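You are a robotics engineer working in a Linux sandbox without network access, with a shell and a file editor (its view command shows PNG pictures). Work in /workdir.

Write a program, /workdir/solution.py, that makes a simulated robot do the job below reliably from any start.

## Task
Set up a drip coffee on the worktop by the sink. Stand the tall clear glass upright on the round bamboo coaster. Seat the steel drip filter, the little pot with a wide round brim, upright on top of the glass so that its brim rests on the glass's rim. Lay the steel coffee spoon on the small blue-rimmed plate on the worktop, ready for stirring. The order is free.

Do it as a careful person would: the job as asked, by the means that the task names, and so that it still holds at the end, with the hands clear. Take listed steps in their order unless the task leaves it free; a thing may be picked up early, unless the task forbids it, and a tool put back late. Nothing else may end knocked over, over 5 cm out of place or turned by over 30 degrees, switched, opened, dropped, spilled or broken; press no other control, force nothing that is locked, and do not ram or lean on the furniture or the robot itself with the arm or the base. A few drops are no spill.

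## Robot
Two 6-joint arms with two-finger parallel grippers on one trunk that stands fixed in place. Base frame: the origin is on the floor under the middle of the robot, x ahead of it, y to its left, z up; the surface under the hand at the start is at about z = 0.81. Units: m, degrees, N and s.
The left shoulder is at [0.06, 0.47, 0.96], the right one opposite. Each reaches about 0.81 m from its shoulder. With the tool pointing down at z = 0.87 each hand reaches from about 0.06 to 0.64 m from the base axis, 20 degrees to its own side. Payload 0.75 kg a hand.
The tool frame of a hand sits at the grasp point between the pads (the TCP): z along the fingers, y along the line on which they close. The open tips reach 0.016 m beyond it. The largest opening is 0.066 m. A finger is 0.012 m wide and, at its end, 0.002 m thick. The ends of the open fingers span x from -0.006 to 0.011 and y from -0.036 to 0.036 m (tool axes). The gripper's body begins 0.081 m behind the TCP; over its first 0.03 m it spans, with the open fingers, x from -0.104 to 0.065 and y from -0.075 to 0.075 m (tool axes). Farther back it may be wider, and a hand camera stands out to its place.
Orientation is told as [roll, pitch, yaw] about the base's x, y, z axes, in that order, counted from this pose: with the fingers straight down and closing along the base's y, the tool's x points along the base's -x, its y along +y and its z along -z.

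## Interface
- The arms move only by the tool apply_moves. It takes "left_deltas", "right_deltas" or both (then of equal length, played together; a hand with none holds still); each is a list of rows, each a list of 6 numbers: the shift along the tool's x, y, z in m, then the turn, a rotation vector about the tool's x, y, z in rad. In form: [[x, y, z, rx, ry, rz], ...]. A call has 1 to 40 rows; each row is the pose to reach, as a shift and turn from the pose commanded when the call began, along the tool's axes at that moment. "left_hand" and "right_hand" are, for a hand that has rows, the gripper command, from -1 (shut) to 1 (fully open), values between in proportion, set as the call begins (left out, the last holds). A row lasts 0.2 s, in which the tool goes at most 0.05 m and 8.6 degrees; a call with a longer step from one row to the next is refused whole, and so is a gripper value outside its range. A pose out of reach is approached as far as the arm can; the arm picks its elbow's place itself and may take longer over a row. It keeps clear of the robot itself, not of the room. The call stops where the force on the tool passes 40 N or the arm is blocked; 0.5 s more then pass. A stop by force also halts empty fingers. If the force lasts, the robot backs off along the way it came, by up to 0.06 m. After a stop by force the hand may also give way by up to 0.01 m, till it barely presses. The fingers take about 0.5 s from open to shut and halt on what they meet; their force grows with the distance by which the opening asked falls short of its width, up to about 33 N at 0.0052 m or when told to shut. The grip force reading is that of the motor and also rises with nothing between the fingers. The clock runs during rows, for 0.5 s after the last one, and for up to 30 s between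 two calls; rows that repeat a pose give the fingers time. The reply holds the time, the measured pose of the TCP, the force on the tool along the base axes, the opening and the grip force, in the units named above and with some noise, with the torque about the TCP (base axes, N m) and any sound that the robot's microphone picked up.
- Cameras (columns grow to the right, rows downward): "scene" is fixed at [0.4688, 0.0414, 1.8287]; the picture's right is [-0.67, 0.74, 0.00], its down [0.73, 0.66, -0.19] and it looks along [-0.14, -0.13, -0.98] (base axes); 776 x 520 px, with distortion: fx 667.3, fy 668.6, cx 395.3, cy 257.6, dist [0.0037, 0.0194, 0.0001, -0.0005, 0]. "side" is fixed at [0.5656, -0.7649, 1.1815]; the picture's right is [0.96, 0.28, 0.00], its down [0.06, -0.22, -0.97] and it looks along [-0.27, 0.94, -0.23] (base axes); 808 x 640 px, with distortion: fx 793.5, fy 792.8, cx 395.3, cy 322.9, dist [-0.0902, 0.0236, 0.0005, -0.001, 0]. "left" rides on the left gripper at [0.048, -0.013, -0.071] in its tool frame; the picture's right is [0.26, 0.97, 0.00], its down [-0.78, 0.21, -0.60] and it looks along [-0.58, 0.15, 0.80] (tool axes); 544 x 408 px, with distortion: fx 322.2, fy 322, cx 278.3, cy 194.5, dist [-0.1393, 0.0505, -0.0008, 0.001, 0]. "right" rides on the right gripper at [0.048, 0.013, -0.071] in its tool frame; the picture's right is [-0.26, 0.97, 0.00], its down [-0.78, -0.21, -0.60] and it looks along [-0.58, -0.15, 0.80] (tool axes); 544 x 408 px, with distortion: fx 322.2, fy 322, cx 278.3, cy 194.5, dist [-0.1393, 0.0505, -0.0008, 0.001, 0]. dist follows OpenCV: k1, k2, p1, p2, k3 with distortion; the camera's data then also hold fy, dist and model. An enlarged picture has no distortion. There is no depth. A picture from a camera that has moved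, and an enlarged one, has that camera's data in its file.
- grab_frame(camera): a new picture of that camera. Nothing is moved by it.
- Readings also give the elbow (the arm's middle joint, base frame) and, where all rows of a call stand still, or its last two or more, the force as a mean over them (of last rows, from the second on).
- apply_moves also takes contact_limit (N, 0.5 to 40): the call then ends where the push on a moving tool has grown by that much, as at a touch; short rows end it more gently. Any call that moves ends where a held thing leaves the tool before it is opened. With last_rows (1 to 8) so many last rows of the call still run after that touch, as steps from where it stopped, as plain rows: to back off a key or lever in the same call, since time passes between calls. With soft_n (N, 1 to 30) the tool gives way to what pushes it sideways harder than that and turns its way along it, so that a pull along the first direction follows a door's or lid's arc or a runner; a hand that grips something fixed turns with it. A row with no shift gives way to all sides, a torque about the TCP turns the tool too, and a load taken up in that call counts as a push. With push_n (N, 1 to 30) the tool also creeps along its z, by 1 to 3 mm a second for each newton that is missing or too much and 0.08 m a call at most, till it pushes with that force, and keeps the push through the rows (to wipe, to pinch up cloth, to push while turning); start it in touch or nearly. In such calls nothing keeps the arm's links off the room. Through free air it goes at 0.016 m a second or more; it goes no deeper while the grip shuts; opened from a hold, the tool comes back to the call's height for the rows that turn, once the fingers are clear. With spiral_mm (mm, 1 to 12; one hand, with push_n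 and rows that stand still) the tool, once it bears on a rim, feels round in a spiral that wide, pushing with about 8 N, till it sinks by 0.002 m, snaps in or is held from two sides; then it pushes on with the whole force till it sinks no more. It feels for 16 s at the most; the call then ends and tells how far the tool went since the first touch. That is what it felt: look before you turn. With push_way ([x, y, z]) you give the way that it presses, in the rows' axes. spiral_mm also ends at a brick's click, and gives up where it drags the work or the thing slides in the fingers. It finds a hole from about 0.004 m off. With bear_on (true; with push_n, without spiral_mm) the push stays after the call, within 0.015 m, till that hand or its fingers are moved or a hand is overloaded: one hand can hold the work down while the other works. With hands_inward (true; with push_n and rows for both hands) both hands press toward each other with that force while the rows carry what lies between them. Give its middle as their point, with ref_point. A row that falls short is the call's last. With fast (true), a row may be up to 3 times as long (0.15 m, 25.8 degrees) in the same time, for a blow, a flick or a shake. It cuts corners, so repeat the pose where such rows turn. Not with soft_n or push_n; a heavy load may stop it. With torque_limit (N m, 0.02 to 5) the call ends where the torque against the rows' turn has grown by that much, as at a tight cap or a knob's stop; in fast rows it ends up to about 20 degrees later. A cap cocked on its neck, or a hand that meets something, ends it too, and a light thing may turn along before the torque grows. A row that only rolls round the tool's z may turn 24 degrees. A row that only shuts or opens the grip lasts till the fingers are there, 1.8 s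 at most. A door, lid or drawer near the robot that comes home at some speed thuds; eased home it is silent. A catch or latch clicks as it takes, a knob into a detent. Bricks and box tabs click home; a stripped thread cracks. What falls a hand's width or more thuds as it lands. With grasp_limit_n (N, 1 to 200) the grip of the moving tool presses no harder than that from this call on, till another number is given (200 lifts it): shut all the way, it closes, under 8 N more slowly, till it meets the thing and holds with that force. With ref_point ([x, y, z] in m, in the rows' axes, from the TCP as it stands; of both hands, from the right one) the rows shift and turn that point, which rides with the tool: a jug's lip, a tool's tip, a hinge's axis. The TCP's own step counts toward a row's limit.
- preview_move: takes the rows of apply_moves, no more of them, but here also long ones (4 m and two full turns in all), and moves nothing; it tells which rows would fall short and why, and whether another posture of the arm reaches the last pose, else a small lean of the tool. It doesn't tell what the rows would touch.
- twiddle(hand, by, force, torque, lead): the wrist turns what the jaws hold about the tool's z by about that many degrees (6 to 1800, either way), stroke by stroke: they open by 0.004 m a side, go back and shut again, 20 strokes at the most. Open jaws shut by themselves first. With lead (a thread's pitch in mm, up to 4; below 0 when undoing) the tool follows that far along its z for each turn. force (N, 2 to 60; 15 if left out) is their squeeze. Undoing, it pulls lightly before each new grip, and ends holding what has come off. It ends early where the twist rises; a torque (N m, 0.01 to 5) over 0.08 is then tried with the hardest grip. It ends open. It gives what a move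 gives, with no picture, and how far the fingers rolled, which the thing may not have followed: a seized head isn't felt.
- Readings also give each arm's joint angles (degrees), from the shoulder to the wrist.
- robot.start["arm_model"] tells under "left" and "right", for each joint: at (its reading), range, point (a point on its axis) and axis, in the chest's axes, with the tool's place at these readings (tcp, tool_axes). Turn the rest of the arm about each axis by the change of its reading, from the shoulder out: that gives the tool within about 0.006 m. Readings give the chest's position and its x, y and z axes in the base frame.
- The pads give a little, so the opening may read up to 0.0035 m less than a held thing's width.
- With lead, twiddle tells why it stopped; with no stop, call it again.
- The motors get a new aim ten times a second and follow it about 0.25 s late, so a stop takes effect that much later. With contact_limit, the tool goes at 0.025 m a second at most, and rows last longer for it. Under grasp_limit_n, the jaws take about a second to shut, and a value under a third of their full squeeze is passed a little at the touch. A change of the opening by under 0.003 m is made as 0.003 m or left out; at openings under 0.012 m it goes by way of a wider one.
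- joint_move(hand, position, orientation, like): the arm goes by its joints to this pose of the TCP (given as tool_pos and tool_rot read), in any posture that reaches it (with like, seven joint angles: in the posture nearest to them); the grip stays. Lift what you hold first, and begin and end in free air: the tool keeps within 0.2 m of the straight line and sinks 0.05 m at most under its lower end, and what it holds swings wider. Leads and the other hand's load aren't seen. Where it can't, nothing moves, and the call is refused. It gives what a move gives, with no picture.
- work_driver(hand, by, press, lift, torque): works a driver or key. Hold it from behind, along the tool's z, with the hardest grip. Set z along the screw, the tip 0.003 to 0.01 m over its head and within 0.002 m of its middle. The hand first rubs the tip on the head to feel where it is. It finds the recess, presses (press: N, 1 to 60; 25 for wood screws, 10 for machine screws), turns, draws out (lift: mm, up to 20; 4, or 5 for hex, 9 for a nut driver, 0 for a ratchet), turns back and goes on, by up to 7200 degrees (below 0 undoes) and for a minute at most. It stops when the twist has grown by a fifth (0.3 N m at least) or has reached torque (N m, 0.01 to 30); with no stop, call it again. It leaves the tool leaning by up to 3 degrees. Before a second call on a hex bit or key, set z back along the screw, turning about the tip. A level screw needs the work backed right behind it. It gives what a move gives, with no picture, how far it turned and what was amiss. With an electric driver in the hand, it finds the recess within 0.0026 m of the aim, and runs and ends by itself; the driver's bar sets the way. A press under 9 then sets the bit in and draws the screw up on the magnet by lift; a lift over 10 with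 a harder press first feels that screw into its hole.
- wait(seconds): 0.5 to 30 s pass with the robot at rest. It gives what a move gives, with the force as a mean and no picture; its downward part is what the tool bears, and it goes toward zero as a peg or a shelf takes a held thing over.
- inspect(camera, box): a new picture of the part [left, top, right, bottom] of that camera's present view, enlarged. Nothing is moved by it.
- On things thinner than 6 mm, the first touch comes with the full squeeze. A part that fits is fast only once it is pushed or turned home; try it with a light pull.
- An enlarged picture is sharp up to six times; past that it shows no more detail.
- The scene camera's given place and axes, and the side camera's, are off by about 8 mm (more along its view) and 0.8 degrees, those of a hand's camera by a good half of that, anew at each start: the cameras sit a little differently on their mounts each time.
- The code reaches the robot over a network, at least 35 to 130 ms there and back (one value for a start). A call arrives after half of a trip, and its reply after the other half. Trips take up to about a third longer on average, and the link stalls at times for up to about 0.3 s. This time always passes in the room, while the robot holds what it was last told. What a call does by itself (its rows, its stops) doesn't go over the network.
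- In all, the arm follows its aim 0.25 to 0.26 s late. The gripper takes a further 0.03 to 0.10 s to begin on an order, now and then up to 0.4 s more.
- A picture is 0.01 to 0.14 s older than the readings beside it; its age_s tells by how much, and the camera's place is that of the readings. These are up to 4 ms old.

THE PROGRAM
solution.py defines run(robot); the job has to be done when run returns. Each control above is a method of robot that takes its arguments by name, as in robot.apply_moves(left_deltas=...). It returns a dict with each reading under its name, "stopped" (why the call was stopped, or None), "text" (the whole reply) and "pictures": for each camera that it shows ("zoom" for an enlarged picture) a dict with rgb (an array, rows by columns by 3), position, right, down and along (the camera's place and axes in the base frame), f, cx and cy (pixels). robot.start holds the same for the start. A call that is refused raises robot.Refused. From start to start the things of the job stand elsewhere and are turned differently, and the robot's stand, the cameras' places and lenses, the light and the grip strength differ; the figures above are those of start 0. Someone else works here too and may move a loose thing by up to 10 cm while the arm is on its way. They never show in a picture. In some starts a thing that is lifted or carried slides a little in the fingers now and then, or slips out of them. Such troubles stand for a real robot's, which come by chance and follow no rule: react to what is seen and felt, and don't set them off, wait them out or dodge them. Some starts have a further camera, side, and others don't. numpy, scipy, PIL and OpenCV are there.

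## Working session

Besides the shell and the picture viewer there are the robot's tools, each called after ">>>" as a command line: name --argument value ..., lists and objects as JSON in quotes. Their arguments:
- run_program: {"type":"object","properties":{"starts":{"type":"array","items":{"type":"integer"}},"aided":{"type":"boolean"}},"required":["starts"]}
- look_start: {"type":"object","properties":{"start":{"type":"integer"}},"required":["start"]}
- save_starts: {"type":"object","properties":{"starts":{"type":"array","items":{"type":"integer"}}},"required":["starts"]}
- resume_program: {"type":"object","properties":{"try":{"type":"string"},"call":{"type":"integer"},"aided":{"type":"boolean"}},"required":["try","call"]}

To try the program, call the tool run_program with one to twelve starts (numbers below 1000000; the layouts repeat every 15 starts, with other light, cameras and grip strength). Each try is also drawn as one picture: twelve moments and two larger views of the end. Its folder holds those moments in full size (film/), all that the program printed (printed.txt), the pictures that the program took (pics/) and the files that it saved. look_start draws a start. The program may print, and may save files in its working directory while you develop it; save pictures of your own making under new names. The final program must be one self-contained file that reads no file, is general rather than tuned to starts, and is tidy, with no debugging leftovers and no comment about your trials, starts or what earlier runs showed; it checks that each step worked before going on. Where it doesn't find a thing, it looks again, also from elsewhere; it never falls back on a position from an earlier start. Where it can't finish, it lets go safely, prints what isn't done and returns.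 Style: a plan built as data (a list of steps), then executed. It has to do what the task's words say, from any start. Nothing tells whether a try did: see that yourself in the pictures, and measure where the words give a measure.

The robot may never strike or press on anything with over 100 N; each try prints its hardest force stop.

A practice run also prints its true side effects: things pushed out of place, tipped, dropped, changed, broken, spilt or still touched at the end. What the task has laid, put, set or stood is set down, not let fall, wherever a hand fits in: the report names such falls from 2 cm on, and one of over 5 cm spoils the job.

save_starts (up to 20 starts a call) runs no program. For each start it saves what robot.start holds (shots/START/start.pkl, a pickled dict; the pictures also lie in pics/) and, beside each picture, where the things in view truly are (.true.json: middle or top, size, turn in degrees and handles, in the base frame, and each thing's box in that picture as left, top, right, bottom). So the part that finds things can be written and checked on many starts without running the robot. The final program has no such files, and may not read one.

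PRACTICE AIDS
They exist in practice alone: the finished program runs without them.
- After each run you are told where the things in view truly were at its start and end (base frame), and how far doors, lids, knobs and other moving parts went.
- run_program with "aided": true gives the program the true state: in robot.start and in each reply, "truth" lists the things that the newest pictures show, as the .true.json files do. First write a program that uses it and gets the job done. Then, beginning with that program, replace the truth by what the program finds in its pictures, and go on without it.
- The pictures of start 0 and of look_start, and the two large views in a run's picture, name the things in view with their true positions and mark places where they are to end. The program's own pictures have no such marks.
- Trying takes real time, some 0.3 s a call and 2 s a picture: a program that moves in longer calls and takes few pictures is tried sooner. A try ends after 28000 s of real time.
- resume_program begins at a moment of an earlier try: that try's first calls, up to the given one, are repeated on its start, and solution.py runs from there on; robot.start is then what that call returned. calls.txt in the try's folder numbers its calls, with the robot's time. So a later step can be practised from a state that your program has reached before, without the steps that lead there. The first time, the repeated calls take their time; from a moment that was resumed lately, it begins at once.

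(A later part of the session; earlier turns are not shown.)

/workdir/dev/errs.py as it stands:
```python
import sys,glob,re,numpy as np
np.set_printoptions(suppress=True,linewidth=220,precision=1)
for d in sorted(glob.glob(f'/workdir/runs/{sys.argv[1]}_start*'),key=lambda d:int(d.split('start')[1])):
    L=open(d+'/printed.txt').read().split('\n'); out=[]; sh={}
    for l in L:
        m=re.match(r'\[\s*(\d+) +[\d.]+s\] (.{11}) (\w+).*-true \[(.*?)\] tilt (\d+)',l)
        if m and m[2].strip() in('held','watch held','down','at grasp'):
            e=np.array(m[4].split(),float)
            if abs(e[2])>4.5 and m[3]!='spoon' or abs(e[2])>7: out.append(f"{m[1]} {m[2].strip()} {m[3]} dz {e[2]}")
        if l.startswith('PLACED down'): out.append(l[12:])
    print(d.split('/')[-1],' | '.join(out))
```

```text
truly, at the end (base frame, m): tall glass middle [0.3, -0.201, 0.874], turned -131.0 degrees; bamboo coaster middle [0.3, -0.198, 0.813], turned 73.0 degrees; drip coffee filter middle [0.303, -0.202, 0.96], turned 89.0 degrees; coffee spoon middle [0.561, -0.001, 0.834], turned -41.0 degrees; small plate middle [0.561, 0.001, 0.821], turned -76.0 degrees; dish brush middle [0.4, 0.4, 0.83], turned -90.0 degrees; muddy lime middle [0.37, -0.29, 0.828], turned -90.0 degrees; muddy lime middle [0.42, -0.23, 0.829], turned -90.0 degrees
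truly, parts that move: top window-side drawer slides from 0 (shut) to 360 (open) mm: -0 at the start, -0 to -0 on the way, -0 at the end
......................................................................................................................................................................................................................................................................................................................................................................................................................................................................................................................................................................................................................................................................................................................................................................................................................................................................................................................................................................................................................................................................................................................................................................................................................................................................................................................................................................................................................................................................................................................................................................................................................................................................................................................................................................................................................................................................................................................................................................................................................................................................................................................................................................................................................................................................................................................................................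.............................................................................................................................................................................................................................................

start 68: the program ran to its end; ended at 203 s after 116 calls; force stops 0; side effects: none; picture: runs/015_start68/film.png
truly, at the start (base frame, m): tall glass middle [0.546, -0.168, 0.868], turned -33.0 degrees; bamboo coaster middle [0.316, -0.155, 0.813], turned -8.0 degrees; drip coffee filter middle [0.315, 0.025, 0.843], turned 55.0 degrees; coffee spoon middle [0.415, 0.206, 0.815], turned -36.0 degrees; small plate middle [0.564, 0.011, 0.821], turned 158.0 degrees; muddy lime middle [0.42, -0.223, 0.829], turned -90.0 degrees; dish brush middle [0.4, 0.45, 0.83], turned -90.0 degrees; sink tap spout middle [0.692, -0.912, 1.154], turned to 0.0 degrees (shut 0.0, open 60.0)
truly, at the end (base frame, m): tall glass middle [0.318, -0.157, 0.874], turned -47.0 degrees; bamboo coaster middle [0.316, -0.155, 0.813], turned -8.0 degrees; drip coffee filter middle [0.32, -0.157, 0.96], turned 42.0 degrees; coffee spoon middle [0.562, 0.007, 0.835], turned -40.0 degrees; small plate middle [0.564, 0.011, 0.821], turned 158.0 degrees; dish brush middle [0.4, 0.45, 0.83], turned -90.0 degrees; muddy lime middle [0.37, -0.283, 0.828], turned -90.0 degrees; muddy lime middle [0.42, -0.223, 0.829], turned -90.0 degrees
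truly, parts that move: sink tap spout turns from 0 (shut) to 60 (open) degrees: 0 at the start, 0 to 0 on the way, 0 at the end; top window-side drawer slides from 0 (shut) to 360 (open) mm: -0 at the start, -0 to -0 on the way, -0 at the end; tomato ketchup bottle flip lid turns from 0 (shut) to 150 (open) degrees: -0 at the start, -0 to -0 on the way, -0 at the end
.............................................................................................................................................................................................................................................................................................................................................................................................................................................................................................................................................................................................................................................................................................................................................................................................................................................................................................................................................................................................................................................................................................................................................................................................................................................................................................................................................................................................................................................................................................................................................................................................................................................................................................................................................................................................................................................................................................................................................................................................................................................................................................................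......................................................................................................................................................................................................................................................................................................................................................................................................................................................................................
```

```bash
cd /workdir; python3 dev/summ.py 015; python3 dev/errs.py 015; grep -v '^\.\.\.' runs/015_start58/printed.txt | grep -v 'search\|found ' | sed -n 1,22p | cut -c1-200;  grep -v '^\.\.\.' runs/015_start57/printed.txt | grep -A30 'grasp .*filter' | tail -16| cut -c1-200
```

```text
== 015_start57 calls 131 237.2 s  |  done  done  done
     [ 14 24.6s] confirm coaster [315.8 -54.8 813. ] lean [0. 0.] v=0.1553 | -true [18.8 -9.8 0. ] tilt 0 
     Setback: the coaster is not where it was seen
     slides ['gl@34:10']
     gl [ 0  2 61] t0 | sp [  8 -14   9] t6 | fi [ 2  6 86] t0
== 015_start58 calls 120 209.9 s  |  done  done  done
     slides ['gl@37:6']
     gl [-2 -8 61] t0 | sp [ 12 -11   9] t6 | fi [ 0  2 86] t0
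== 015_start59 calls 118 206.6 s  |  done  done  done
     gl [ 1 -2 61] t0 | sp [-15 -10   9] t6 | fi [ 0  2 86] t0
== 015_start60 calls 120 210.0 s  |  done  done  done
     gl [ 3  0 61] t0 | sp [  6 -17   9] t6 | fi [-2 -3 86] t0
== 015_start61 calls 127 215.0 s  |  done  done  done
     gl [ 1 -3 61] t0 | sp [-15  11   9] t6 | fi [ 3  2 86] t0
== 015_start62 calls 127 217.9 s  |  done  done  done
     gl [ 0 -1 61] t0 | sp [-3 -6 14] t7 | fi [-3  4 86] t0
== 015_start63 calls 125 219.4 s  |  done  done  done
     gl [ 1 -1 61] t0 | sp [-6 -2 13] t3 | fi [ 0 -2 86] t0
== 015_start64 calls 125 219.7 s  |  done  done  done
     slides ['gl@28:-14']
     gl [ 0  0 61] t0 | sp [-3 -2 13] t6 | fi [ 2 -1 86] t0
== 015_start65 calls 121 219.5 s  |  done  done  done
     gl [-1  1 61] t0 | sp [-3 -2 13] t5 | fi [ 0 -2 86] t0
== 015_start66 calls 136 228.2 s  |  done  done  done
     gl [-1 -3 61] t0 | sp [-16   3   9] t6 | fi [ 3  1 86] t0
== 015_start67 calls 137 253.4 s  |  done  done  done
        >> MOVED glass call 19 apply_moves [0.586, -0.175, 0.868] -> [0.525, -0.196, 0.868] tilt 0 last seen at call 18
     [ 21 39.0s] pick sees glass [ 601.7 -179.2 867.5] lean [0. 0.] v=0.0687 | -true [76.7 16.8 -0.5] tilt 0 
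     Setback: the glass is not where it was seen
     slides ['gl@42:4']
     gl [-1 -3 61] t0 | sp [ 0 -2 13] t4 | fi [ 3 -1 86] t0
== 015_start68 calls 116 202.7 s  |  done  done  done
     slides ['fi@95:-5']
     gl [ 2 -2 61] t0 | sp [-2 -4 14] t2 | fi [ 2  0 86] t0
conf-co 0.16(57) 0.62(59) | pick-gl 0.07(67) 0.28(57) | held-gl 0.23(58) 0.33(61) | watc-gl 0.37(65) 0.38(60) | stil-gl 0.43(60) 0.44(57) | conf-pl 0.71(57) 0.77(66) | pick-sp 0.71(63) 0.73(65) | held-sp 0.37(61) 0.41(68) | watc-sp 0.26(62) 0.27(63) | stil-sp 0.39(58) 0.45(66) | conf-gl 0.41(58) 0.41(63) | pick-fi 0.55(67) 0.62(58) | held-fi 0.29(60) 0.31(68) | watc-fi 0.41(63) 0.42(67) | stil-fi 0.56(67) 0.61(57)
015_start57 34 held glass dz 6.4 | 37 held glass dz 5.6 | 43 watch held glass dz 5.6 | 46 watch held glass dz 4.8 | gl [ 0  3 61] t0 | sp [-6 -7 17] t5 | 119 watch held filter dz 5.4 | 122 watch held filter dz 5.7 | fi [ 2  6 87] t0
015_start58 28 held glass dz -7.6 | 33 watch held glass dz 4.9 | 36 watch held glass dz 4.7 | gl [-3 -8 61] t1 | sp [ 0 -3 15] t2 | fi [ 1  3 86] t0
015_start59 gl [ 1 -2 61] t0 | sp [ 0 -5 15] t4 | fi [ 0  0 87] t1
015_start60 gl [ 1 -1 61] t0 | sp [-2 -4 17] t0 | fi [-3 -3 88] t3
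015_start61 29 held glass dz -6.6 | gl [-1 -3 61] t1 | sp [-6  2 13] t4 | fi [ 3  2 87] t0
015_start62 gl [-1 -2 61] t0 | 77 down spoon dz -7.4 | sp [-1 -5 19] t2 | 78 down spoon dz -7.4 | fi [-3  4 87] t0
015_start63 38 watch held glass dz 6.6 | gl [ 1 -1 61] t0 | sp [-6 -2 13] t3 | fi [-1 -2 87] t1
015_start64 gl [-1  0 61] t1 | sp [-3 -4 15] t2 | fi [ 1 -1 86] t0
015_start65 gl [ 0  1 61] t0 | sp [-3 -3 15] t1 | fi [ 0 -2 87] t0
015_start66 gl [-1 -3 61] t0 | sp [-2 -4 17] t2 | fi [ 3  1 86] t0
015_start67 gl [-1 -3 61] t0 | sp [-2 -1 15] t1 | fi [ 3 -1 86] t0
015_start68 gl [ 1 -3 61] t1 | sp [-2 -4 14] t2 | fi [ 2  0 86] t0
[ 11   8.0s] grasp right glass   [589.1 -25.1 867.5] lean [0. 0.] v=[60.    50.    45.176  0.036  0.051  0.095] | -true [11.1 10.9 -0.5] tilt 0
[ 14  24.0s] confirm     coaster [365.   71.2 813. ] lean [0. 0.] v=0.7689 | -true [15.  10.2  0. ] tilt 0 | sh [17.1 12.9 -2. ] tw [ 2.9  0.7 -0.4]
[ 16  31.2s] overhead    glass   [589.1 -25.1 867.5] lean [0. 0.] v=0 | -true [11.1 10.9 -0.5] tilt 0 | sh [13.5 10.6  1.1] tw [ 1.1  0.4 -0.9]
[ 18  33.3s] pick sees   glass   [593.3 -22.2 867.5] lean [0. 0.] v=0.3698 | -true [15.3 13.8 -0.5] tilt 0 | sh [14.5 11.2  0.6] tw [ 1.   0.3 -1. ]
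[ 21  36.7s] pick sees   glass   [591.3 -23.8 867.5] lean [0. 0.] v=0.3415 | -true [13.3 12.2 -0.5] tilt 0 | sh [14.5 10.8  1. ] tw [ 1.   0.4 -1.1]
[ 22  40.0s] at grasp    glass   [592.5 -24.6 869. ] lean [-0.3  0. ] v=0.0018 | -true [14.5 11.4  1. ] tilt 0
[ 23  41.8s] shut        glass   [592.8 -23.6 869.2] lean [-0.1  0. ] v=0.0063 | -true [13.8 14.4 -0.8] tilt 4
[ 25  43.1s] held        glass   [590.6 -25.4 874.3] lean [1.5 3.8] v=[ 0.3209  0.0063 -0.0032 -1.1113  3.1907  0.    ] | -true [14.6 14.6 -3.7] tilt 4 | sh [14.8 10.9  1.1] tw [ 1.   0.4 -1.1]
[ 26  43.1s] confirm     coaster [365.   71.1 813. ] lean [0. 0.] v=0.7582 | -true [15.  10.1  0. ] tilt 0 | sh [17.1 12.9 -2. ] tw [ 2.9  0.7 -0.4]
[ 26  43.1s] route       glass   [537.   21.  885.5] lean [0. 0.] v=[0.018 0.018 0.018 0.018 0.018 0.018 0.018 0.018 0.033 0.033 0.033] | -true [-39.   60.    6.5] tilt 4
[ 28  48.2s] held        glass   [537.4  25.3 878.4] lean [5.6 2.6] v=[ 0.3289  0.0063 -0.0039  2.5648  4.6674 -0.    ] | -true [17.4 19.3 -7.6] tilt 4 | sh [15.  11.8  1. ] tw [ 1.1  0.5 -1. ]
[ 30  56.0s] held        glass   [366.9  80.1 903. ] lean [-3.5 -4.1] v=[ 0.337   0.0063  0.0038 -1.6346 -5.4805 -0.    ] | -true [25.9 25.1 -4. ] tilt 9 | sh [15.6 12.7  0.4] tw [ 1.2  1.  -0.6]
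[ 31  56.0s] confirm     coaster [365.2  72.1 813. ] lean [0. 0.] v=0.7446 | -true [15.2 11.1  0. ] tilt 0 | sh [17.1 12.9 -2. ] tw [ 2.9  0.7 -0.4]
[ 33  59.6s] watch held  glass   [355.8  65.6 895.9] lean [-4.7  0.9] v=0.4582 | -true [17.8 18.6  4.9] tilt 5
[ 34  59.6s] held        glass   [367.7  70.1 889.1] lean [-4.8  0.7] v=[ 0.2847  0.0061  0.0033 -4.1496 -2.452   0.0104] | -true [28.7 23.1 -2.9] tilt 5 | sh [15.2 12.9  0.4] tw [ 1.2  1.  -0.7]
[ 36  64.6s] watch held  glass   [364.3  69.2 881.7] lean [0.2 0. ] v=0.4087 | -true [17.3 18.2  4.7] tilt 0
[ 37  64.6s] held        glass   [374.1  72.5 879.9] lean [0.1 0.4] v=[0.2262 0.0061 0.006  0.0257 0.1548 0.0005] | -true [27.1 21.5  2.9] tilt 0 | sh [15.2 13.   0.9] tw [ 1.2  0.9 -0.7]
[ 38  69.4s] down        glass   [374.7  74.4 876.6] lean [-0.3 -0.5] v=0.001 | -true [27.7 21.4  2.6] tilt 1
PLACED down gl [-3 -8 61] t1
[ 44  88.8s] still       glass   [360.5  64.2 873.5] lean [0. 0.] v=0.5378 | -true [12.5 11.2 -0.5] tilt 0
PLACED still gl [-2 -8 61] t0
[ 47  88.8s] grasp left  spoon   [426.1 329.4 815. ] lean [0. 0.] v=[168.28  150.     15.     -0.      0.276   0.086] | -true [16.1 11.4 -0. ] tilt 0
[112 200.1s] held        filter  [344.3 126.2 861.6] lean [-0.  -0.3] v=[ 0.469   0.0046 -0.0002 -0.1951  0.1854 -0.    ] | -true [ 25.3 -13.8  -0.4] tilt 0 | sh [ 18.4 -26.2   5.7] tw [-3.8 -1.9  1.8
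[114 203.8s] held        filter  [330.8  75.9 906.7] lean [-3.3  5.4] v=[ 0.5368  0.0032 -0.0002  0.2049 -6.6172  0.    ] | -true [ 24.8 -13.1  -0.3] tilt 6 | sh [ 18.8 -24.8   5.3] tw [-3.7 -1.8  2.1
[116 209.8s] held        filter  [317.9 -51.4 988.8] lean [1.4 4.7] v=[ 0.5373  0.0024 -0.001  -2.3564 -4.3132  0.    ] | -true [ 23.9 -13.4   0.8] tilt 5 | sh [ 16.5 -25.1   5.5] tw [-3.6 -1.5  2.9]
[117 209.8s] confirm     glass   [321.8 -55.1 873.5] lean [0. 0.] v=0.4803 | -true [ 24.8 -12.1  -0.5] tilt 0 | sh [ 21.6 -14.    8.9] tw [2.1 0.7 0.5]
[119 212.8s] watch held  filter  [321.5 -56.2 976.4] lean [-0.1  0.6] v=0.5061 | -true [ 23.5 -17.2   5.4] tilt 0
[120 212.8s] held        filter  [321.8 -52.2 972.6] lean [-0.4  0.4] v=[ 0.5239  0.0024  0.0001  0.0862 -0.1202  0.    ] | -true [ 23.8 -13.2   1.6] tilt 0 | sh [ 16.7 -26.2   4.7] tw [-3.7 -1.6  2.9
[122 215.7s] watch held  filter  [321.9 -55.3 970.7] lean [0.1 0.3] v=0.5127 | -true [ 22.9 -18.3   5.7] tilt 0
[123 215.7s] held        filter  [322.3 -51.  966.1] lean [-0.2  0.2] v=[ 0.5205  0.0024  0.0001  0.0208 -0.0997  0.    ] | -true [ 23.3 -14.    1.1] tilt 0 | sh [ 16.4 -26.2   4.8] tw [-3.6 -1.7  2.8
[124 219.0s] down        filter  [323.2 -52.  961.5] lean [-0.2  0.3] v=0.001 | -true [ 24.2 -14.    1.5] tilt 0
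PLACED down fi [ 2  6 87] t0
[130 236.2s] still       filter  [321.  -51.3 960. ] lean [-1.   0.5] v=0.6144 | -true [ 22.  -13.3  -0. ] tilt 0
PLACED still fi [ 2  6 86] t0
[131 236.2s] still       spoon   [585.7 137.  835. ] lean [-0. -0.] v=0.5465 | -true [ 24.7 -15.    5. ] tilt 6
glass on the coaster: done
spoon on the plate: done
filter on the glass: done
```

```bash
cd /workdir; cat src/build.sh; wc -l src/*.py; cat src/p3_job.py
```

```text
#!/bin/sh
cd /workdir/src; cat p1_vision.py p2_arm.py p3_job.py dev_tail.py > ../solution.py; cp ../solution.py ../dev/sol.py
   88 src/dev_tail.py
  460 src/p1_vision.py
  213 src/p2_arm.py
  504 src/p3_job.py
 1265 total


# ---------------------------------------------------------------- choosing a grasp

BITE = {"glass": 0.04, "filter": 0.042, "spoon": 0.012}
JAWS = {"glass": 0.034, "filter": 0.034, "spoon": 0.024}
ROLL = {"glass": 4.5 * DEG, "filter": -3 * DEG}
CLEARANCE, RESERVE = 0.018, 0.009
TILTS = np.arange(0, 56, 5) * DEG
YAWS = np.arange(-180, 180, 10) * DEG
Grasp = namedtuple("Grasp", "arm hold pick place")


def holds(name, arm):
    """Ways to hold a thing, as tool poses in its frame, each with a cost.

    The glass and the filter are wider than the jaws. They are pinched by their wall, on the side
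    from which the hand's camera sees them whole, and so deep that the flat fingers still fit its curve.
    """
    shape, to_tool = SHAPES[name], DOWN @ frame(-Fingers.tip)
    for tilt in TILTS:
        if name == "spoon":
            for x, yaw in itertools.product((0.005, -0.012, -0.03), (0, np.pi)):
                tip = frame((x, 0, 0.0015 + 0.005 * np.sin(tilt)), (0, 0, yaw))
                yield tip @ about("y", -tilt) @ to_tool, (tilt / 0.6) ** 2 + 25 * abs(x - 0.005)
        else:
            behind, ahead = np.tan(Fingers.NEAR + tilt), max(np.tan(Fingers.FAR - tilt), 0)
            depth = min(BITE[name] * np.cos(tilt), 0.8 * shape.wall_radius(shape.height) / (behind + ahead))
            z = shape.height - depth
            tip = frame((depth * (behind - ahead) / 4, -arm.outward * (shape.wall_radius(z) - 0.001), z))
            yield tip @ about("x", arm.outward * ROLL[name]) @ about("y", -tilt) @ to_tool, (tilt / 0.4) ** 2


def hand_points():
    """Points on the underside of the hand, in the tool frame."""
    fingers = [Fingers(0.03).corners(back, side) for back in (0.02, 0.04, 0.06, 0.08) for side in (-1, 1)]
    body = itertools.product((-0.03, 0, 0.03), np.linspace(-0.075, 0.075, 7), (-0.081,))
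    cameras = itertools.product((-0.104, -0.08, -0.055, 0.048, 0.065), (-0.03, 0, 0.03), (-0.081,))
    return np.vstack([*fingers, list(body), list(cameras)])


class Relief:
    """How high things stand on the worktop, to keep the hand and its load clear of them."""

    CELL, LOW, TALL, BACK = 0.005, 0.042, 0.25, 0.65

    def __init__(self, view, things):
        self.points, view = grid(self.CELL), view.without(things)
        flat, seen = view.sample(view.rgb, self.points), view.sample(view.clear, self.points) > 0.5
        self.wood, x = seen & is_wood(flat), self.points[..., 0]
        self.edge = x[np.argmax(self.wood.mean(1) > 0.25), 0]
        clutter = seen & ~self.wood & (x > self.edge + 0.01)
        height = np.where(x > self.BACK, clutter * self.TALL, (clutter & ~is_pale(flat)) * self.LOW)
        self.clutter = cv2.morphologyEx(height.astype(np.float32), cv2.MORPH_OPEN, np.ones((3, 3))) + TOP
        self.height = self.clutter

    def furnish(self, things, but):
        """Put the things of the job into the relief, but for the one that is to be moved."""
        self.height = self.clutter.copy()
        for name, pose in things.items():
            if name != but:
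                under = np.linalg.norm(self.points[..., :2] - pose[:2, 3], axis=2) < SHAPES[name].radius
                self.height[under] = np.maximum(self.height[under], pose[2, 3] + SHAPES[name].height)

    def at(self, image, points):
        cells = np.round((points[..., :2] - AREA[0]) / self.CELL).astype(int)
        return image[np.clip(cells[..., 0], 0, image.shape[0] - 1), np.clip(cells[..., 1], 0, image.shape[1] - 1)]

    def highest(self, points, margin):
        """The highest top within `margin` of each point."""
        size = 2 * int(round(margin / self.CELL)) + 1
        return self.at(cv2.dilate(self.height, cv2.getStructuringElement(cv2.MORPH_ELLIPSE, (size, size))), points)

    def is_free(self, pose, radius):
        """Whether a thing could stand on the bare worktop under a pose."""
        return self.highest(pose[:3, 3], radius + 0.015) < TOP + 0.002 and pose[0, 3] > self.edge + radius

    def crowding(self, tools):
        """A cost for tool poses that bring the hand near to things."""
        points = apply(tools, hand_points())
        near, close = ((self.highest(points, margin) + margin / 2 - points[..., 2]).max(-1) for margin in (0.03, 0.01))
        return 1.5 * (near > 0) + 12 * (close > 0) + 20 * np.maximum(close, 0)

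    def blindness(self, cameras):
        """A cost for camera poses that would see little of the wood."""
        rays = np.array([[x, y, 1] for x in np.linspace(-0.7, 0.7, 7) for y in np.linspace(-0.55, 0.1, 5)])
        eyes = cameras[..., None, :3, 3]
        rays = apply(cameras, rays) - eyes
        hits = eyes + rays * (eyes[..., 2:] - TOP) / np.maximum(-rays[..., 2:], 0.01)
        useful = self.at(self.wood, hits) & (np.linalg.norm(hits - eyes, axis=-1) < 0.5)
        useful &= ((hits[..., :2] > AREA[0]) & (hits[..., :2] < AREA[1])).all(-1)
        return 6 * np.maximum(0.45 - useful.mean(-1), 0)


def best_turn(arm, hold, poses, relief, tried=()):
    """Of some poses of a held thing, the one that suits the arm best, and its cost; tried tool poses cost more."""
    tools = poses @ hold
    raised = lifted(tools, 0.025)
    cost = arm.strain(raised) + relief.crowding(tools) + relief.blindness(raised @ arm.mount)
    for tool in tried:
        cost += 1.5 * (np.linalg.norm((tools - tool) * [1, 1, 1, 10], axis=(1, 2)) < 0.5)
    return poses[np.argmin(cost)], cost.min()


def turned(pose):
    return frame(pose[:3, 3]) @ about("z", YAWS)


def choose_grasp(arms, name, pose, goal, relief, tried):
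    """The arm and hold that serve both where the thing is and where it is to go."""
    options = []
    for arm in arms:
        for hold, cost in holds(name, arm):
            pick, pick_cost = best_turn(arm, hold, pose[None] if name == "spoon" else turned(pose), relief, tried)
            place, place_cost = best_turn(arm, hold, turned(goal), relief)
            options.append((cost + pick_cost + place_cost, Grasp(arm, hold, pick, place)))
    cost, grasp = min(options, key=lambda option: option[0])
    if not np.isfinite(cost):
        raise Setback(f"no arm reaches both the {name} and its place")
    return grasp


def choose_route(arm, name, hold, start, end, relief):
    """Poses of a carried thing from above `start` to above `end`: low, and round things rather than over them."""
    shape = SHAPES[name]
    foot = line((-0.075, 0, 0), (0.075, 0, 0), 9)[:, :3] if name == "spoon" else circle(shape.radius, 0, 12)
    points = np.vstack([foot, foot / 2, apply(hold, hand_points())])
    a, b, share = start[:3, 3] * [1, 1, 0], end[:3, 3] * [1, 1, 0], np.linspace(0, 1, 31)[:, None]
    swerves = np.array([[x, y, 0] for x, y in itertools.product(np.linspace(-0.12, 0.12, 9), repeat=2)])
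    tracks = a + share * (b - a) + 4 * share * (1 - share) * swerves[:, None]
    walked = np.cumsum(np.linalg.norm(np.diff(tracks, axis=1, prepend=tracks[:, :1]), axis=2), axis=1)
    turn, options = yaw_of(np.linalg.inv(start) @ end), []
    for turn in (turn, turn - 2 * np.pi * np.sign(turn)):
        poses = frame(tracks, (yaw_of(start) + share * turn) * [0, 0, 1])
        swept = apply(poses, points)
        tops = relief.highest(swept, 0.015)
        needed = (tops + RESERVE * (tops > TOP + 0.002) * (name != "spoon") - swept[..., 2]).max(-1)
        needed[:, [0, -1]] = np.maximum(needed[:, [0, -1]], [start[2, 3] - CLEARANCE, end[2, 3]])
        poses[..., 2, 3] = (needed[:, None] - 2 * np.abs(walked[:, None] - walked[..., None])).max(-1) + CLEARANCE
        risk = 60 * (poses[..., 2, 3] - TOP) + 10 * (tracks[..., 0] < relief.edge + 0.04)
        cost = np.minimum(arm.strain(poses @ hold), 50).max(1) + 10 * (1 + risk).mean(1) * walked[:, -1] + abs(turn)
        options.append((cost.min(), poses[np.argmin(cost)]))
    return min(options, key=lambda option: option[0])[1]


def choose_post(arm, aim, busy, relief):
    """A tool pose from which the idle hand's camera sees `aim` from the side, clear of the busy arm's points."""
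    cameras = []
    for distance, bearing in itertools.product(np.arange(0.28, 0.56, 0.04), np.arange(50, 141, 10) * DEG * arm.outward):
        height = max(aim[2] + 0.62 * distance, 1.12)
        cameras.append(facing(np.r_[aim[:2] + distance * np.array([np.cos(bearing), np.sin(bearing)]), height], aim))
    cameras = np.array(cameras)
    tools, eyes = cameras @ np.linalg.inv(arm.mount), cameras[:, :3, 3]
    apart = np.linalg.norm(arm.skeleton(tools)[:, :, None] - busy.reshape(-1, 3), axis=-1).min((1, 2))
    sights = aim + np.linspace(0.25, 0.7, 8)[:, None] * (eyes - aim)[:, None]
    blocked = (relief.highest(sights, 0.03) > sights[..., 2] - 0.02).any(1)
    cost = arm.strain(tools) + relief.blindness(cameras) + 8 * np.linalg.norm(eyes - aim, axis=1) + 2 * blocked
    cost += (np.maximum(0.28 - apart, 0) / 0.03) ** 2 + 20 * (eyes[:, 0] > relief.BACK - 0.08)
    return tools[np.argmin(cost)]


# ---------------------------------------------------------------- the job

Load = namedtuple("Load", "name arm origin")


class Job:
    EMPTY, LEAST_BITE, ATTEMPTS = 0.0008, 0.019, 12
    FOUND = {"plate": 0.3, "coaster": 0.2, "filter": 0.25, "glass": 0.15, "spoon": 0.4}
    SEEN = {"plate": 0.35, "coaster": 0.3, "filter": 0.3, "glass": 0.22, "spoon": 0.3}
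    CENTRED = {"glass": 0.015, "filter": 0.009, "spoon": 0.035}

    def __init__(self, robot):
        self.robot = robot
        self.arms = [Arm(robot, side) for side in ("left", "right")]
        for arm in self.arms:
            arm.fit_mount(View(robot.start["pictures"][arm.side]))
        self.scene = View(robot.start["pictures"]["scene"])
        self.grain, self.relief = Grain(), None
        self.things, self.laid, self.tries, self.tried = {}, {}, Counter(), []
        self.load = self.hold = self.first_bite = self.watcher = self.sight = None

    # ------------------------------------------------------------ looking

    def new_scene(self):
        return View(self.robot.grab_frame(camera="scene")["pictures"]["scene"]).placed(self.scene.pose)

    def enlarged(self, camera, view, things):
        """A new, enlarged picture of the part of a view that shows some things."""
        pixels = np.vstack([view.project(view.contour(name, pose)) for name, pose in things.items()])
        size = np.array(view.rgb.shape[1::-1])
        half = np.minimum(np.maximum(0.7 * np.ptp(pixels, axis=0), size / 10), size / 2)
        middle = np.clip((pixels.min(0) + pixels.max(0)) / 2, half, size - half)
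        box = [int(value) for value in (*(middle - half), *(middle + half))]
        zoom = View(self.robot.inspect(camera=camera, box=box)["pictures"]["zoom"])
        return zoom.placed(view.pose @ np.linalg.inv(view.told) @ zoom.told)

    def idle(self):
        return [arm for arm in self.arms if self.load is None or arm is not self.load.arm]

    def park(self):
        for arm in self.idle():
            if arm.miss(arm.home) > 0.05:
                arm.travel(arm.home)

    def calibrate(self):
        """Set the scene camera's height by the size at which it shows the plate and the coaster."""
        self.park()
        self.scene, errors = self.new_scene(), []
        for name in ("plate", "coaster"):
            pose, confidence = find(self.scene, name)
            if confidence > self.FOUND[name]:
                view = self.enlarged("scene", self.scene, {name: pose})
                errors.append(view.fit(SHAPES[name], pose, [0.003, 0.003, 0.012, 0, 0, 0], draws=1200)[0][2, 3] - TOP)
        self.scene = self.scene.placed(lifted(self.scene.pose, -np.mean(errors or [0])))
        self.grain.learn(self.scene)

    def outlooks(self):
        """One view of the worktop after another, each with the name of its camera."""
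        yield "scene", self.scene
        yield "scene", self.new_scene()
        for arm in self.idle():
            for x, y in ((0.45, 0.2), (0.55, 0.05), (0.4, 0.05)):
                arm.travel(frame((x, y * arm.outward, 1.08)) @ about("y", -0.3) @ DOWN)
                yield arm.side, arm.look(self.grain)
            self.park()

    def search(self, name, others):
        """The pose of a thing that may be anywhere on the worktop but where the others are."""
        for camera, view in self.outlooks():
            pose, confidence = find(view.without(others), name)
            note("search " + camera, name, pose, confidence)
            if confidence > self.FOUND[name]:
                pose, score = self.enlarged(camera, view, {name: pose}).fit_standing(name, pose, 0.002)
                note("found", name, pose, score)
                if score > self.SEEN[name]:
                    self.park()
                    return pose
        print(f"The {name} is not to be seen.")
        return None

    def resting(self, step):
        """The pose of a step's thing if it lies about where it was to be set, else None."""
        name, pose = step.thing, self.laid[step.thing]
        view = self.enlarged("scene", self.scene, {name: pose, step.onto: self.things[step.onto]})
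        pose, confidence = find_near(view, name, pose, SHAPES[step.onto].radius / 2)
        if name == "filter":
            pose, _ = view.fit(SHAPES[name], pose, [0.002, 0.002, 0, 0.03, 0.03, 0])
        note("still", name, pose, confidence, view=view)
        return pose if confidence > min(self.FOUND[name], self.SEEN[name]) else None

    def survey(self, plan):
        """Find all things anew; those that were set on others are first looked for there."""
        self.park()
        self.scene, found = self.new_scene(), {}
        for step in reversed(plan):
            if step.onto not in self.things:
                continue
            if step.thing not in found and step.thing in self.laid:
                pose = self.resting(step)
                if pose is not None:
                    found[step.thing] = pose
            if step.thing in found:
                found[step.onto] = self.things[step.onto]
        for name in SHAPES:
            pose = None if name in found else self.search(name, found)
            if pose is not None:
                found[name] = pose
        self.things = found
        self.grain.learn(self.scene.without(found))
        self.relief = Relief(self.scene, found)

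    def goal(self, step):
        return frame(self.things[step.onto][:3, 3] + [0, 0, SEAT[step.thing]])

    def is_done(self, step):
        if step.thing not in self.things or step.onto not in self.things:
            return False
        pose = self.things[step.thing]
        return gap(pose, self.goal(step)) < self.CENTRED[step.thing] and lean_of(pose) < 2.5 * DEG

    def watch(self, name, expected, tolerance):
        """The pose of a standing thing as the watching hand sees it; if in sight, it must be about as expected."""
        view = self.enlarged(self.watcher.side, self.sight, {name: expected})
        if self.load:
            view.cover(np.vstack([apply(backed(self.load.arm.tool(), back), hand_points()) for back in (0, 0.15)]))
            if view.sample(view.clear, view.contour(name, expected)[None]).mean() < 0.6:
                note("hidden", name, expected, 0)
                return expected
            view = view.without({self.load.name: self.held()})
        pose, score = view.fit_standing(name, expected, tolerance / 5)
        note("confirm", name, pose, score, view=view, arm=self.watcher)
        if score < 0.7 * self.SEEN[name] or gap(pose, expected) > tolerance:
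            raise Setback(f"the {name} is not where it was seen")
        return pose

    def watch_load(self):
        """The pose of the held thing as the watching hand sees it, or None."""
        name = self.load.name
        view = self.enlarged(self.watcher.side, self.sight, {name: self.held()})
        guesses = [lifted(self.held(), height) for height in ((0,) if name == "spoon" else (0, -0.01, 0.01, 0.02, 0.03))]
        guesses += [self.swung((x, y, 0)) for x, y in itertools.product((-0.07, 0.07), repeat=2) if name == "glass"]
        spread = [0.003, 0.003, 0.003, 0.04, 0.04, 0] if name == "glass" else [0.002, 0.002, 0.002, 0.01, 0.01, 0]
        fits = [view.fit(SHAPES[name], guess, spread, self.pinch(), draws=600) for guess in guesses]
        pose, score = max(fits, key=lambda fit: fit[1])
        note("watch held", name, pose, score, view=view)
        return pose if score > self.SEEN[name] else None

    # ------------------------------------------------------------ handling

    def pick(self, name, grasp):
        arm, pose = grasp.arm, grasp.pick
        ready = backed(pose @ grasp.hold, BITE[name] + 0.05)
        arm.travel(arm.overhead(ready), JAWS[name])
        arm.look(self.grain)
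        note("overhead", name, pose, 0, arm=arm)
        arm.glide([ready])
        for distance in (BITE[name] + 0.015, 0):
            view = arm.look(self.grain)
            pose, score = view.fit_standing(name, pose, 0.003)
            note("pick sees", name, pose, score, view=view, arm=arm)
            if score < self.SEEN[name]:
                raise Setback(f"the {name} is not where it was seen")
            if distance:
                arm.settle(backed(pose @ grasp.hold, distance), 0.003)
        if name == "spoon":
            arm.settle(backed(pose @ grasp.hold, 0.008), 0.002)
            arm.go_straight(pose @ grasp.hold, 0.006, touching=True)
        else:
            arm.go_straight(pose @ grasp.hold, 0.008)
            arm.settle(pose @ grasp.hold, 0.0025)
        note("at grasp", name, arm.tool() @ np.linalg.inv(grasp.hold), arm.miss(pose @ grasp.hold))
        self.load, self.hold = Load(name, arm, pose), grasp.hold
        self.first_bite = self.bite()
        arm.grip(0)
        note("shut", name, arm.tool() @ np.linalg.inv(grasp.hold), arm.opening)
        arm.go_straight(lifted(pose, CLEARANCE) @ grasp.hold, 0.008)
        self.check_hold()

    def held(self):
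        return self.load.arm.tool() @ np.linalg.inv(self.hold)

    def pinch(self):
        """Where the fingertips are, in the frame of the held thing."""
        return apply(self.hold, Fingers.tip[None])[0]

    def bite(self):
        """How far the fingertips reach down from the top of the held thing."""
        return SHAPES[self.load.name].height - self.pinch()[2]

    def swung(self, turn):
        """The pose of the held thing if it had swung in the fingers."""
        return self.held() @ frame(self.pinch(), turn) @ frame(-self.pinch())

    def check_hold(self, seen=None):
        """See in the hand's camera how the thing sits in the fingers now.

        The watching hand may have `seen` it, which settles how far it has slid, and how the glass leans.
        """
        name, arm, _ = self.load
        if arm.opening < self.EMPTY:
            raise Setback(f"the {name} is not in the fingers")
        view, guess = arm.look(self.grain), self.held()
        if name == "spoon":
            fits = [view.fit(SHAPES[name], guess, [0.004, 0.0005, 0.002, 0, 0.08, 0.02], self.pinch(), draws=600)]
        else:
            view, spread, fits = view.uncovered(), [0.003, 0.001, 0.003, 0.04, 0.06, 0], []
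            slides = [0, *(self.bite() - np.arange(0.005, self.first_bite + 0.003, 0.007))] if seen is None else [0]
            if seen is not None and name == "glass":
                guess, spread[3:5] = self.swung(np.cross([0, 0, 1], seen[:3, 2] @ guess[:3, :3])), [0.005, 0.005]
            if seen is not None and abs(seen[2, 3] - guess[2, 3]) > 0.007:
                guess = lifted(guess, seen[2, 3] - guess[2, 3])
            for slide in slides:
                pose, score = view.fit(Pinched(SHAPES[name]), guess @ frame((0, 0, -slide)), spread,
                                       self.pinch() + [0, 0, slide], draws=600)
                fits.append((pose, score - 0.02 * (slide != 0)))
        pose, score = max(fits, key=lambda fit: fit[1])
        note("held", name, pose, np.r_[score, arm.opening, (np.linalg.inv(self.held()) @ pose)[2, 3], turn_of(np.linalg.inv(self.held()) @ pose) / DEG], view=view, arm=arm)
        self.hold = np.linalg.inv(pose if score > self.SEEN[name] else guess) @ arm.tool()

    def check_bite(self):
        """A load that has slid far toward the fingertips is to be set down where there is room, and taken anew."""
        name, pose = self.load.name, self.held()
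        loose = name != "spoon" and self.bite() < min(self.LEAST_BITE, self.first_bite - 0.01)
        if loose and pose[2, 3] < TOP + 0.05 and self.relief.is_free(pose, SHAPES[name].radius):
            self.load = self.load._replace(origin=frame((*pose[:2, 3], TOP)))
            raise Setback(f"the {name} is sliding out of the fingers")

    def carry(self, place):
        """Take the load to just above a place, with a look at it every hand's width."""
        name, arm, _ = self.load
        route = choose_route(arm, name, self.hold, self.held(), place, self.relief)
        note("route", name, route[15], np.round(route[::3, 2, 3] - TOP, 3))
        length = np.linalg.norm(np.diff(route[:, :3, 3], axis=0), axis=1).sum()
        for leg in np.array_split(route, int(length / 0.14) + 1):
            self.check_bite()
            arm.glide(between(arm.tool(), leg[0] @ self.hold) + list(leg[1:] @ self.hold), 0.018)
            self.check_hold()

    def align(self, place):
        """Bring the load just over its place; returns that place as the carrying hand has to aim at it.

        Across its line of sight the watching hand knows best where the load is; along it, the carrying hand.
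        """
        (name, arm, _), aim = self.load, place
        for above in (0.013, 0.009):
            arm.settle(lifted(aim, above) @ self.hold, 0.002)
            seen = self.watch_load()
            self.check_hold(seen)
            if seen is not None:
                error, sight = self.held()[:3, 3] - seen[:3, 3], seen[:3, 3] - self.sight.pose[:3, 3]
                aim = frame(error - 0.75 * (error @ sight) / (sight @ sight) * sight) @ place
        return aim

    def lower(self, place):
        """Lower the load onto its place; one that seems to have slid goes on down till it is felt to bear."""
        name, arm, _ = self.load
        slid = self.first_bite - self.bite()
        doubt = slid if slid > 0.008 else 0
        if gap(self.held(), place) > 0.0015:
            arm.settle(lifted(place, 0.008) @ self.hold, 0.0015)
        for depth in np.arange(0.001, 0.005 + doubt, 0.003):
            arm.go_straight(lifted(place, -depth) @ self.hold, 0.005, touching=True)
            note("down", name, self.held(), depth)
            sunk = place[2, 3] - self.held()[2, 3]
            if sunk > doubt - 0.0015 or depth - sunk > 0.0045:
                break

    def release(self):
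        name, arm, _ = self.load
        arm.grip(JAWS[name])
        self.load = None
        arm.go_straight(backed(arm.tool(), BITE[name] + 0.03), 0.012)

    def put_back(self):
        """Set the load down where it was taken from."""
        name, arm, origin = self.load
        for _ in range(3):
            with suppress(Setback):
                self.check_hold()
                if gap(self.held(), origin) > 0.015:
                    self.carry(origin)
                self.lower(frame((*self.held()[:2, 3], origin[2, 3]), (0, 0, yaw_of(self.held()))))
                break
        self.release()

    def perform(self, step):
        name = step.thing
        self.relief.furnish(self.things, but=name)
        grasp = choose_grasp(self.arms, name, self.things[name], self.goal(step), self.relief, self.tried)
        self.tried.append(grasp.pick @ grasp.hold)
        arm, self.watcher = grasp.arm, self.arms[grasp.arm is self.arms[0]]
        note("grasp " + arm.side, name, grasp.pick, np.round([yaw_of(grasp.pick) / DEG, yaw_of(grasp.place) / DEG, 180 - lean_of(grasp.hold) / DEG, grasp.hold[1, 3], arm.slack(grasp.pick @ grasp.hold), arm.slack(grasp.place @ grasp.hold)], 3))
        route = choose_route(arm, name, grasp.hold, grasp.pick, grasp.place, self.relief) @ grasp.hold
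        busy = arm.skeleton(np.concatenate([route, lifted(route[[0, -1]], 0.12)]))
        post = choose_post(self.watcher, grasp.place[:3, 3] + [0, 0, 0.02], busy, self.relief)
        self.watcher.travel(post)
        self.sight = self.watcher.look(self.grain)
        target = self.things[step.onto] = self.watch(step.onto, self.things[step.onto], 0.018)
        place = self.goal(step) @ about("z", yaw_of(grasp.place))
        self.pick(name, grasp)
        self.laid[name] = place
        self.watch(step.onto, target, 0.009)
        self.carry(place)
        self.watch(step.onto, target, 0.009)
        self.lower(self.align(place))
        self.release()

    def next_step(self, plan):
        """Of the steps that are open and can be begun, the one that has been tried least."""
        open_steps = [step for step in plan if not self.is_done(step)]
        unplaced = {step.thing for step in open_steps}
        covered = {step.onto for step in plan if step not in open_steps}
        ready = [step for step in open_steps if {step.thing, step.onto} <= set(self.things)
                 and step.onto not in unplaced and step.thing not in covered]
        return min(ready, key=lambda step: self.tries[step] // 2, default=None)

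    def advance(self, plan, may_begin):
        """Free the hands, look at the worktop and do one more step; False where none is begun."""
        if self.load:
            self.put_back()
        if self.relief is None:
            self.calibrate()
        self.survey(plan)
        step = self.next_step(plan)
        if step is None or not may_begin:
            return False
        self.tries[step] += 1
        self.perform(step)
        return True

    def execute(self, plan):
        for attempt in range(self.ATTEMPTS + 3):
            try:
                if not self.advance(plan, attempt < self.ATTEMPTS):
                    break
            except (Setback, self.robot.Refused) as setback:
                print("Setback:", setback)
        for step in plan:
            print(f"{step.thing} on the {step.onto}:", "done" if self.is_done(step) else "NOT done")


def run(robot):
    Job(robot).execute(PLAN)
```

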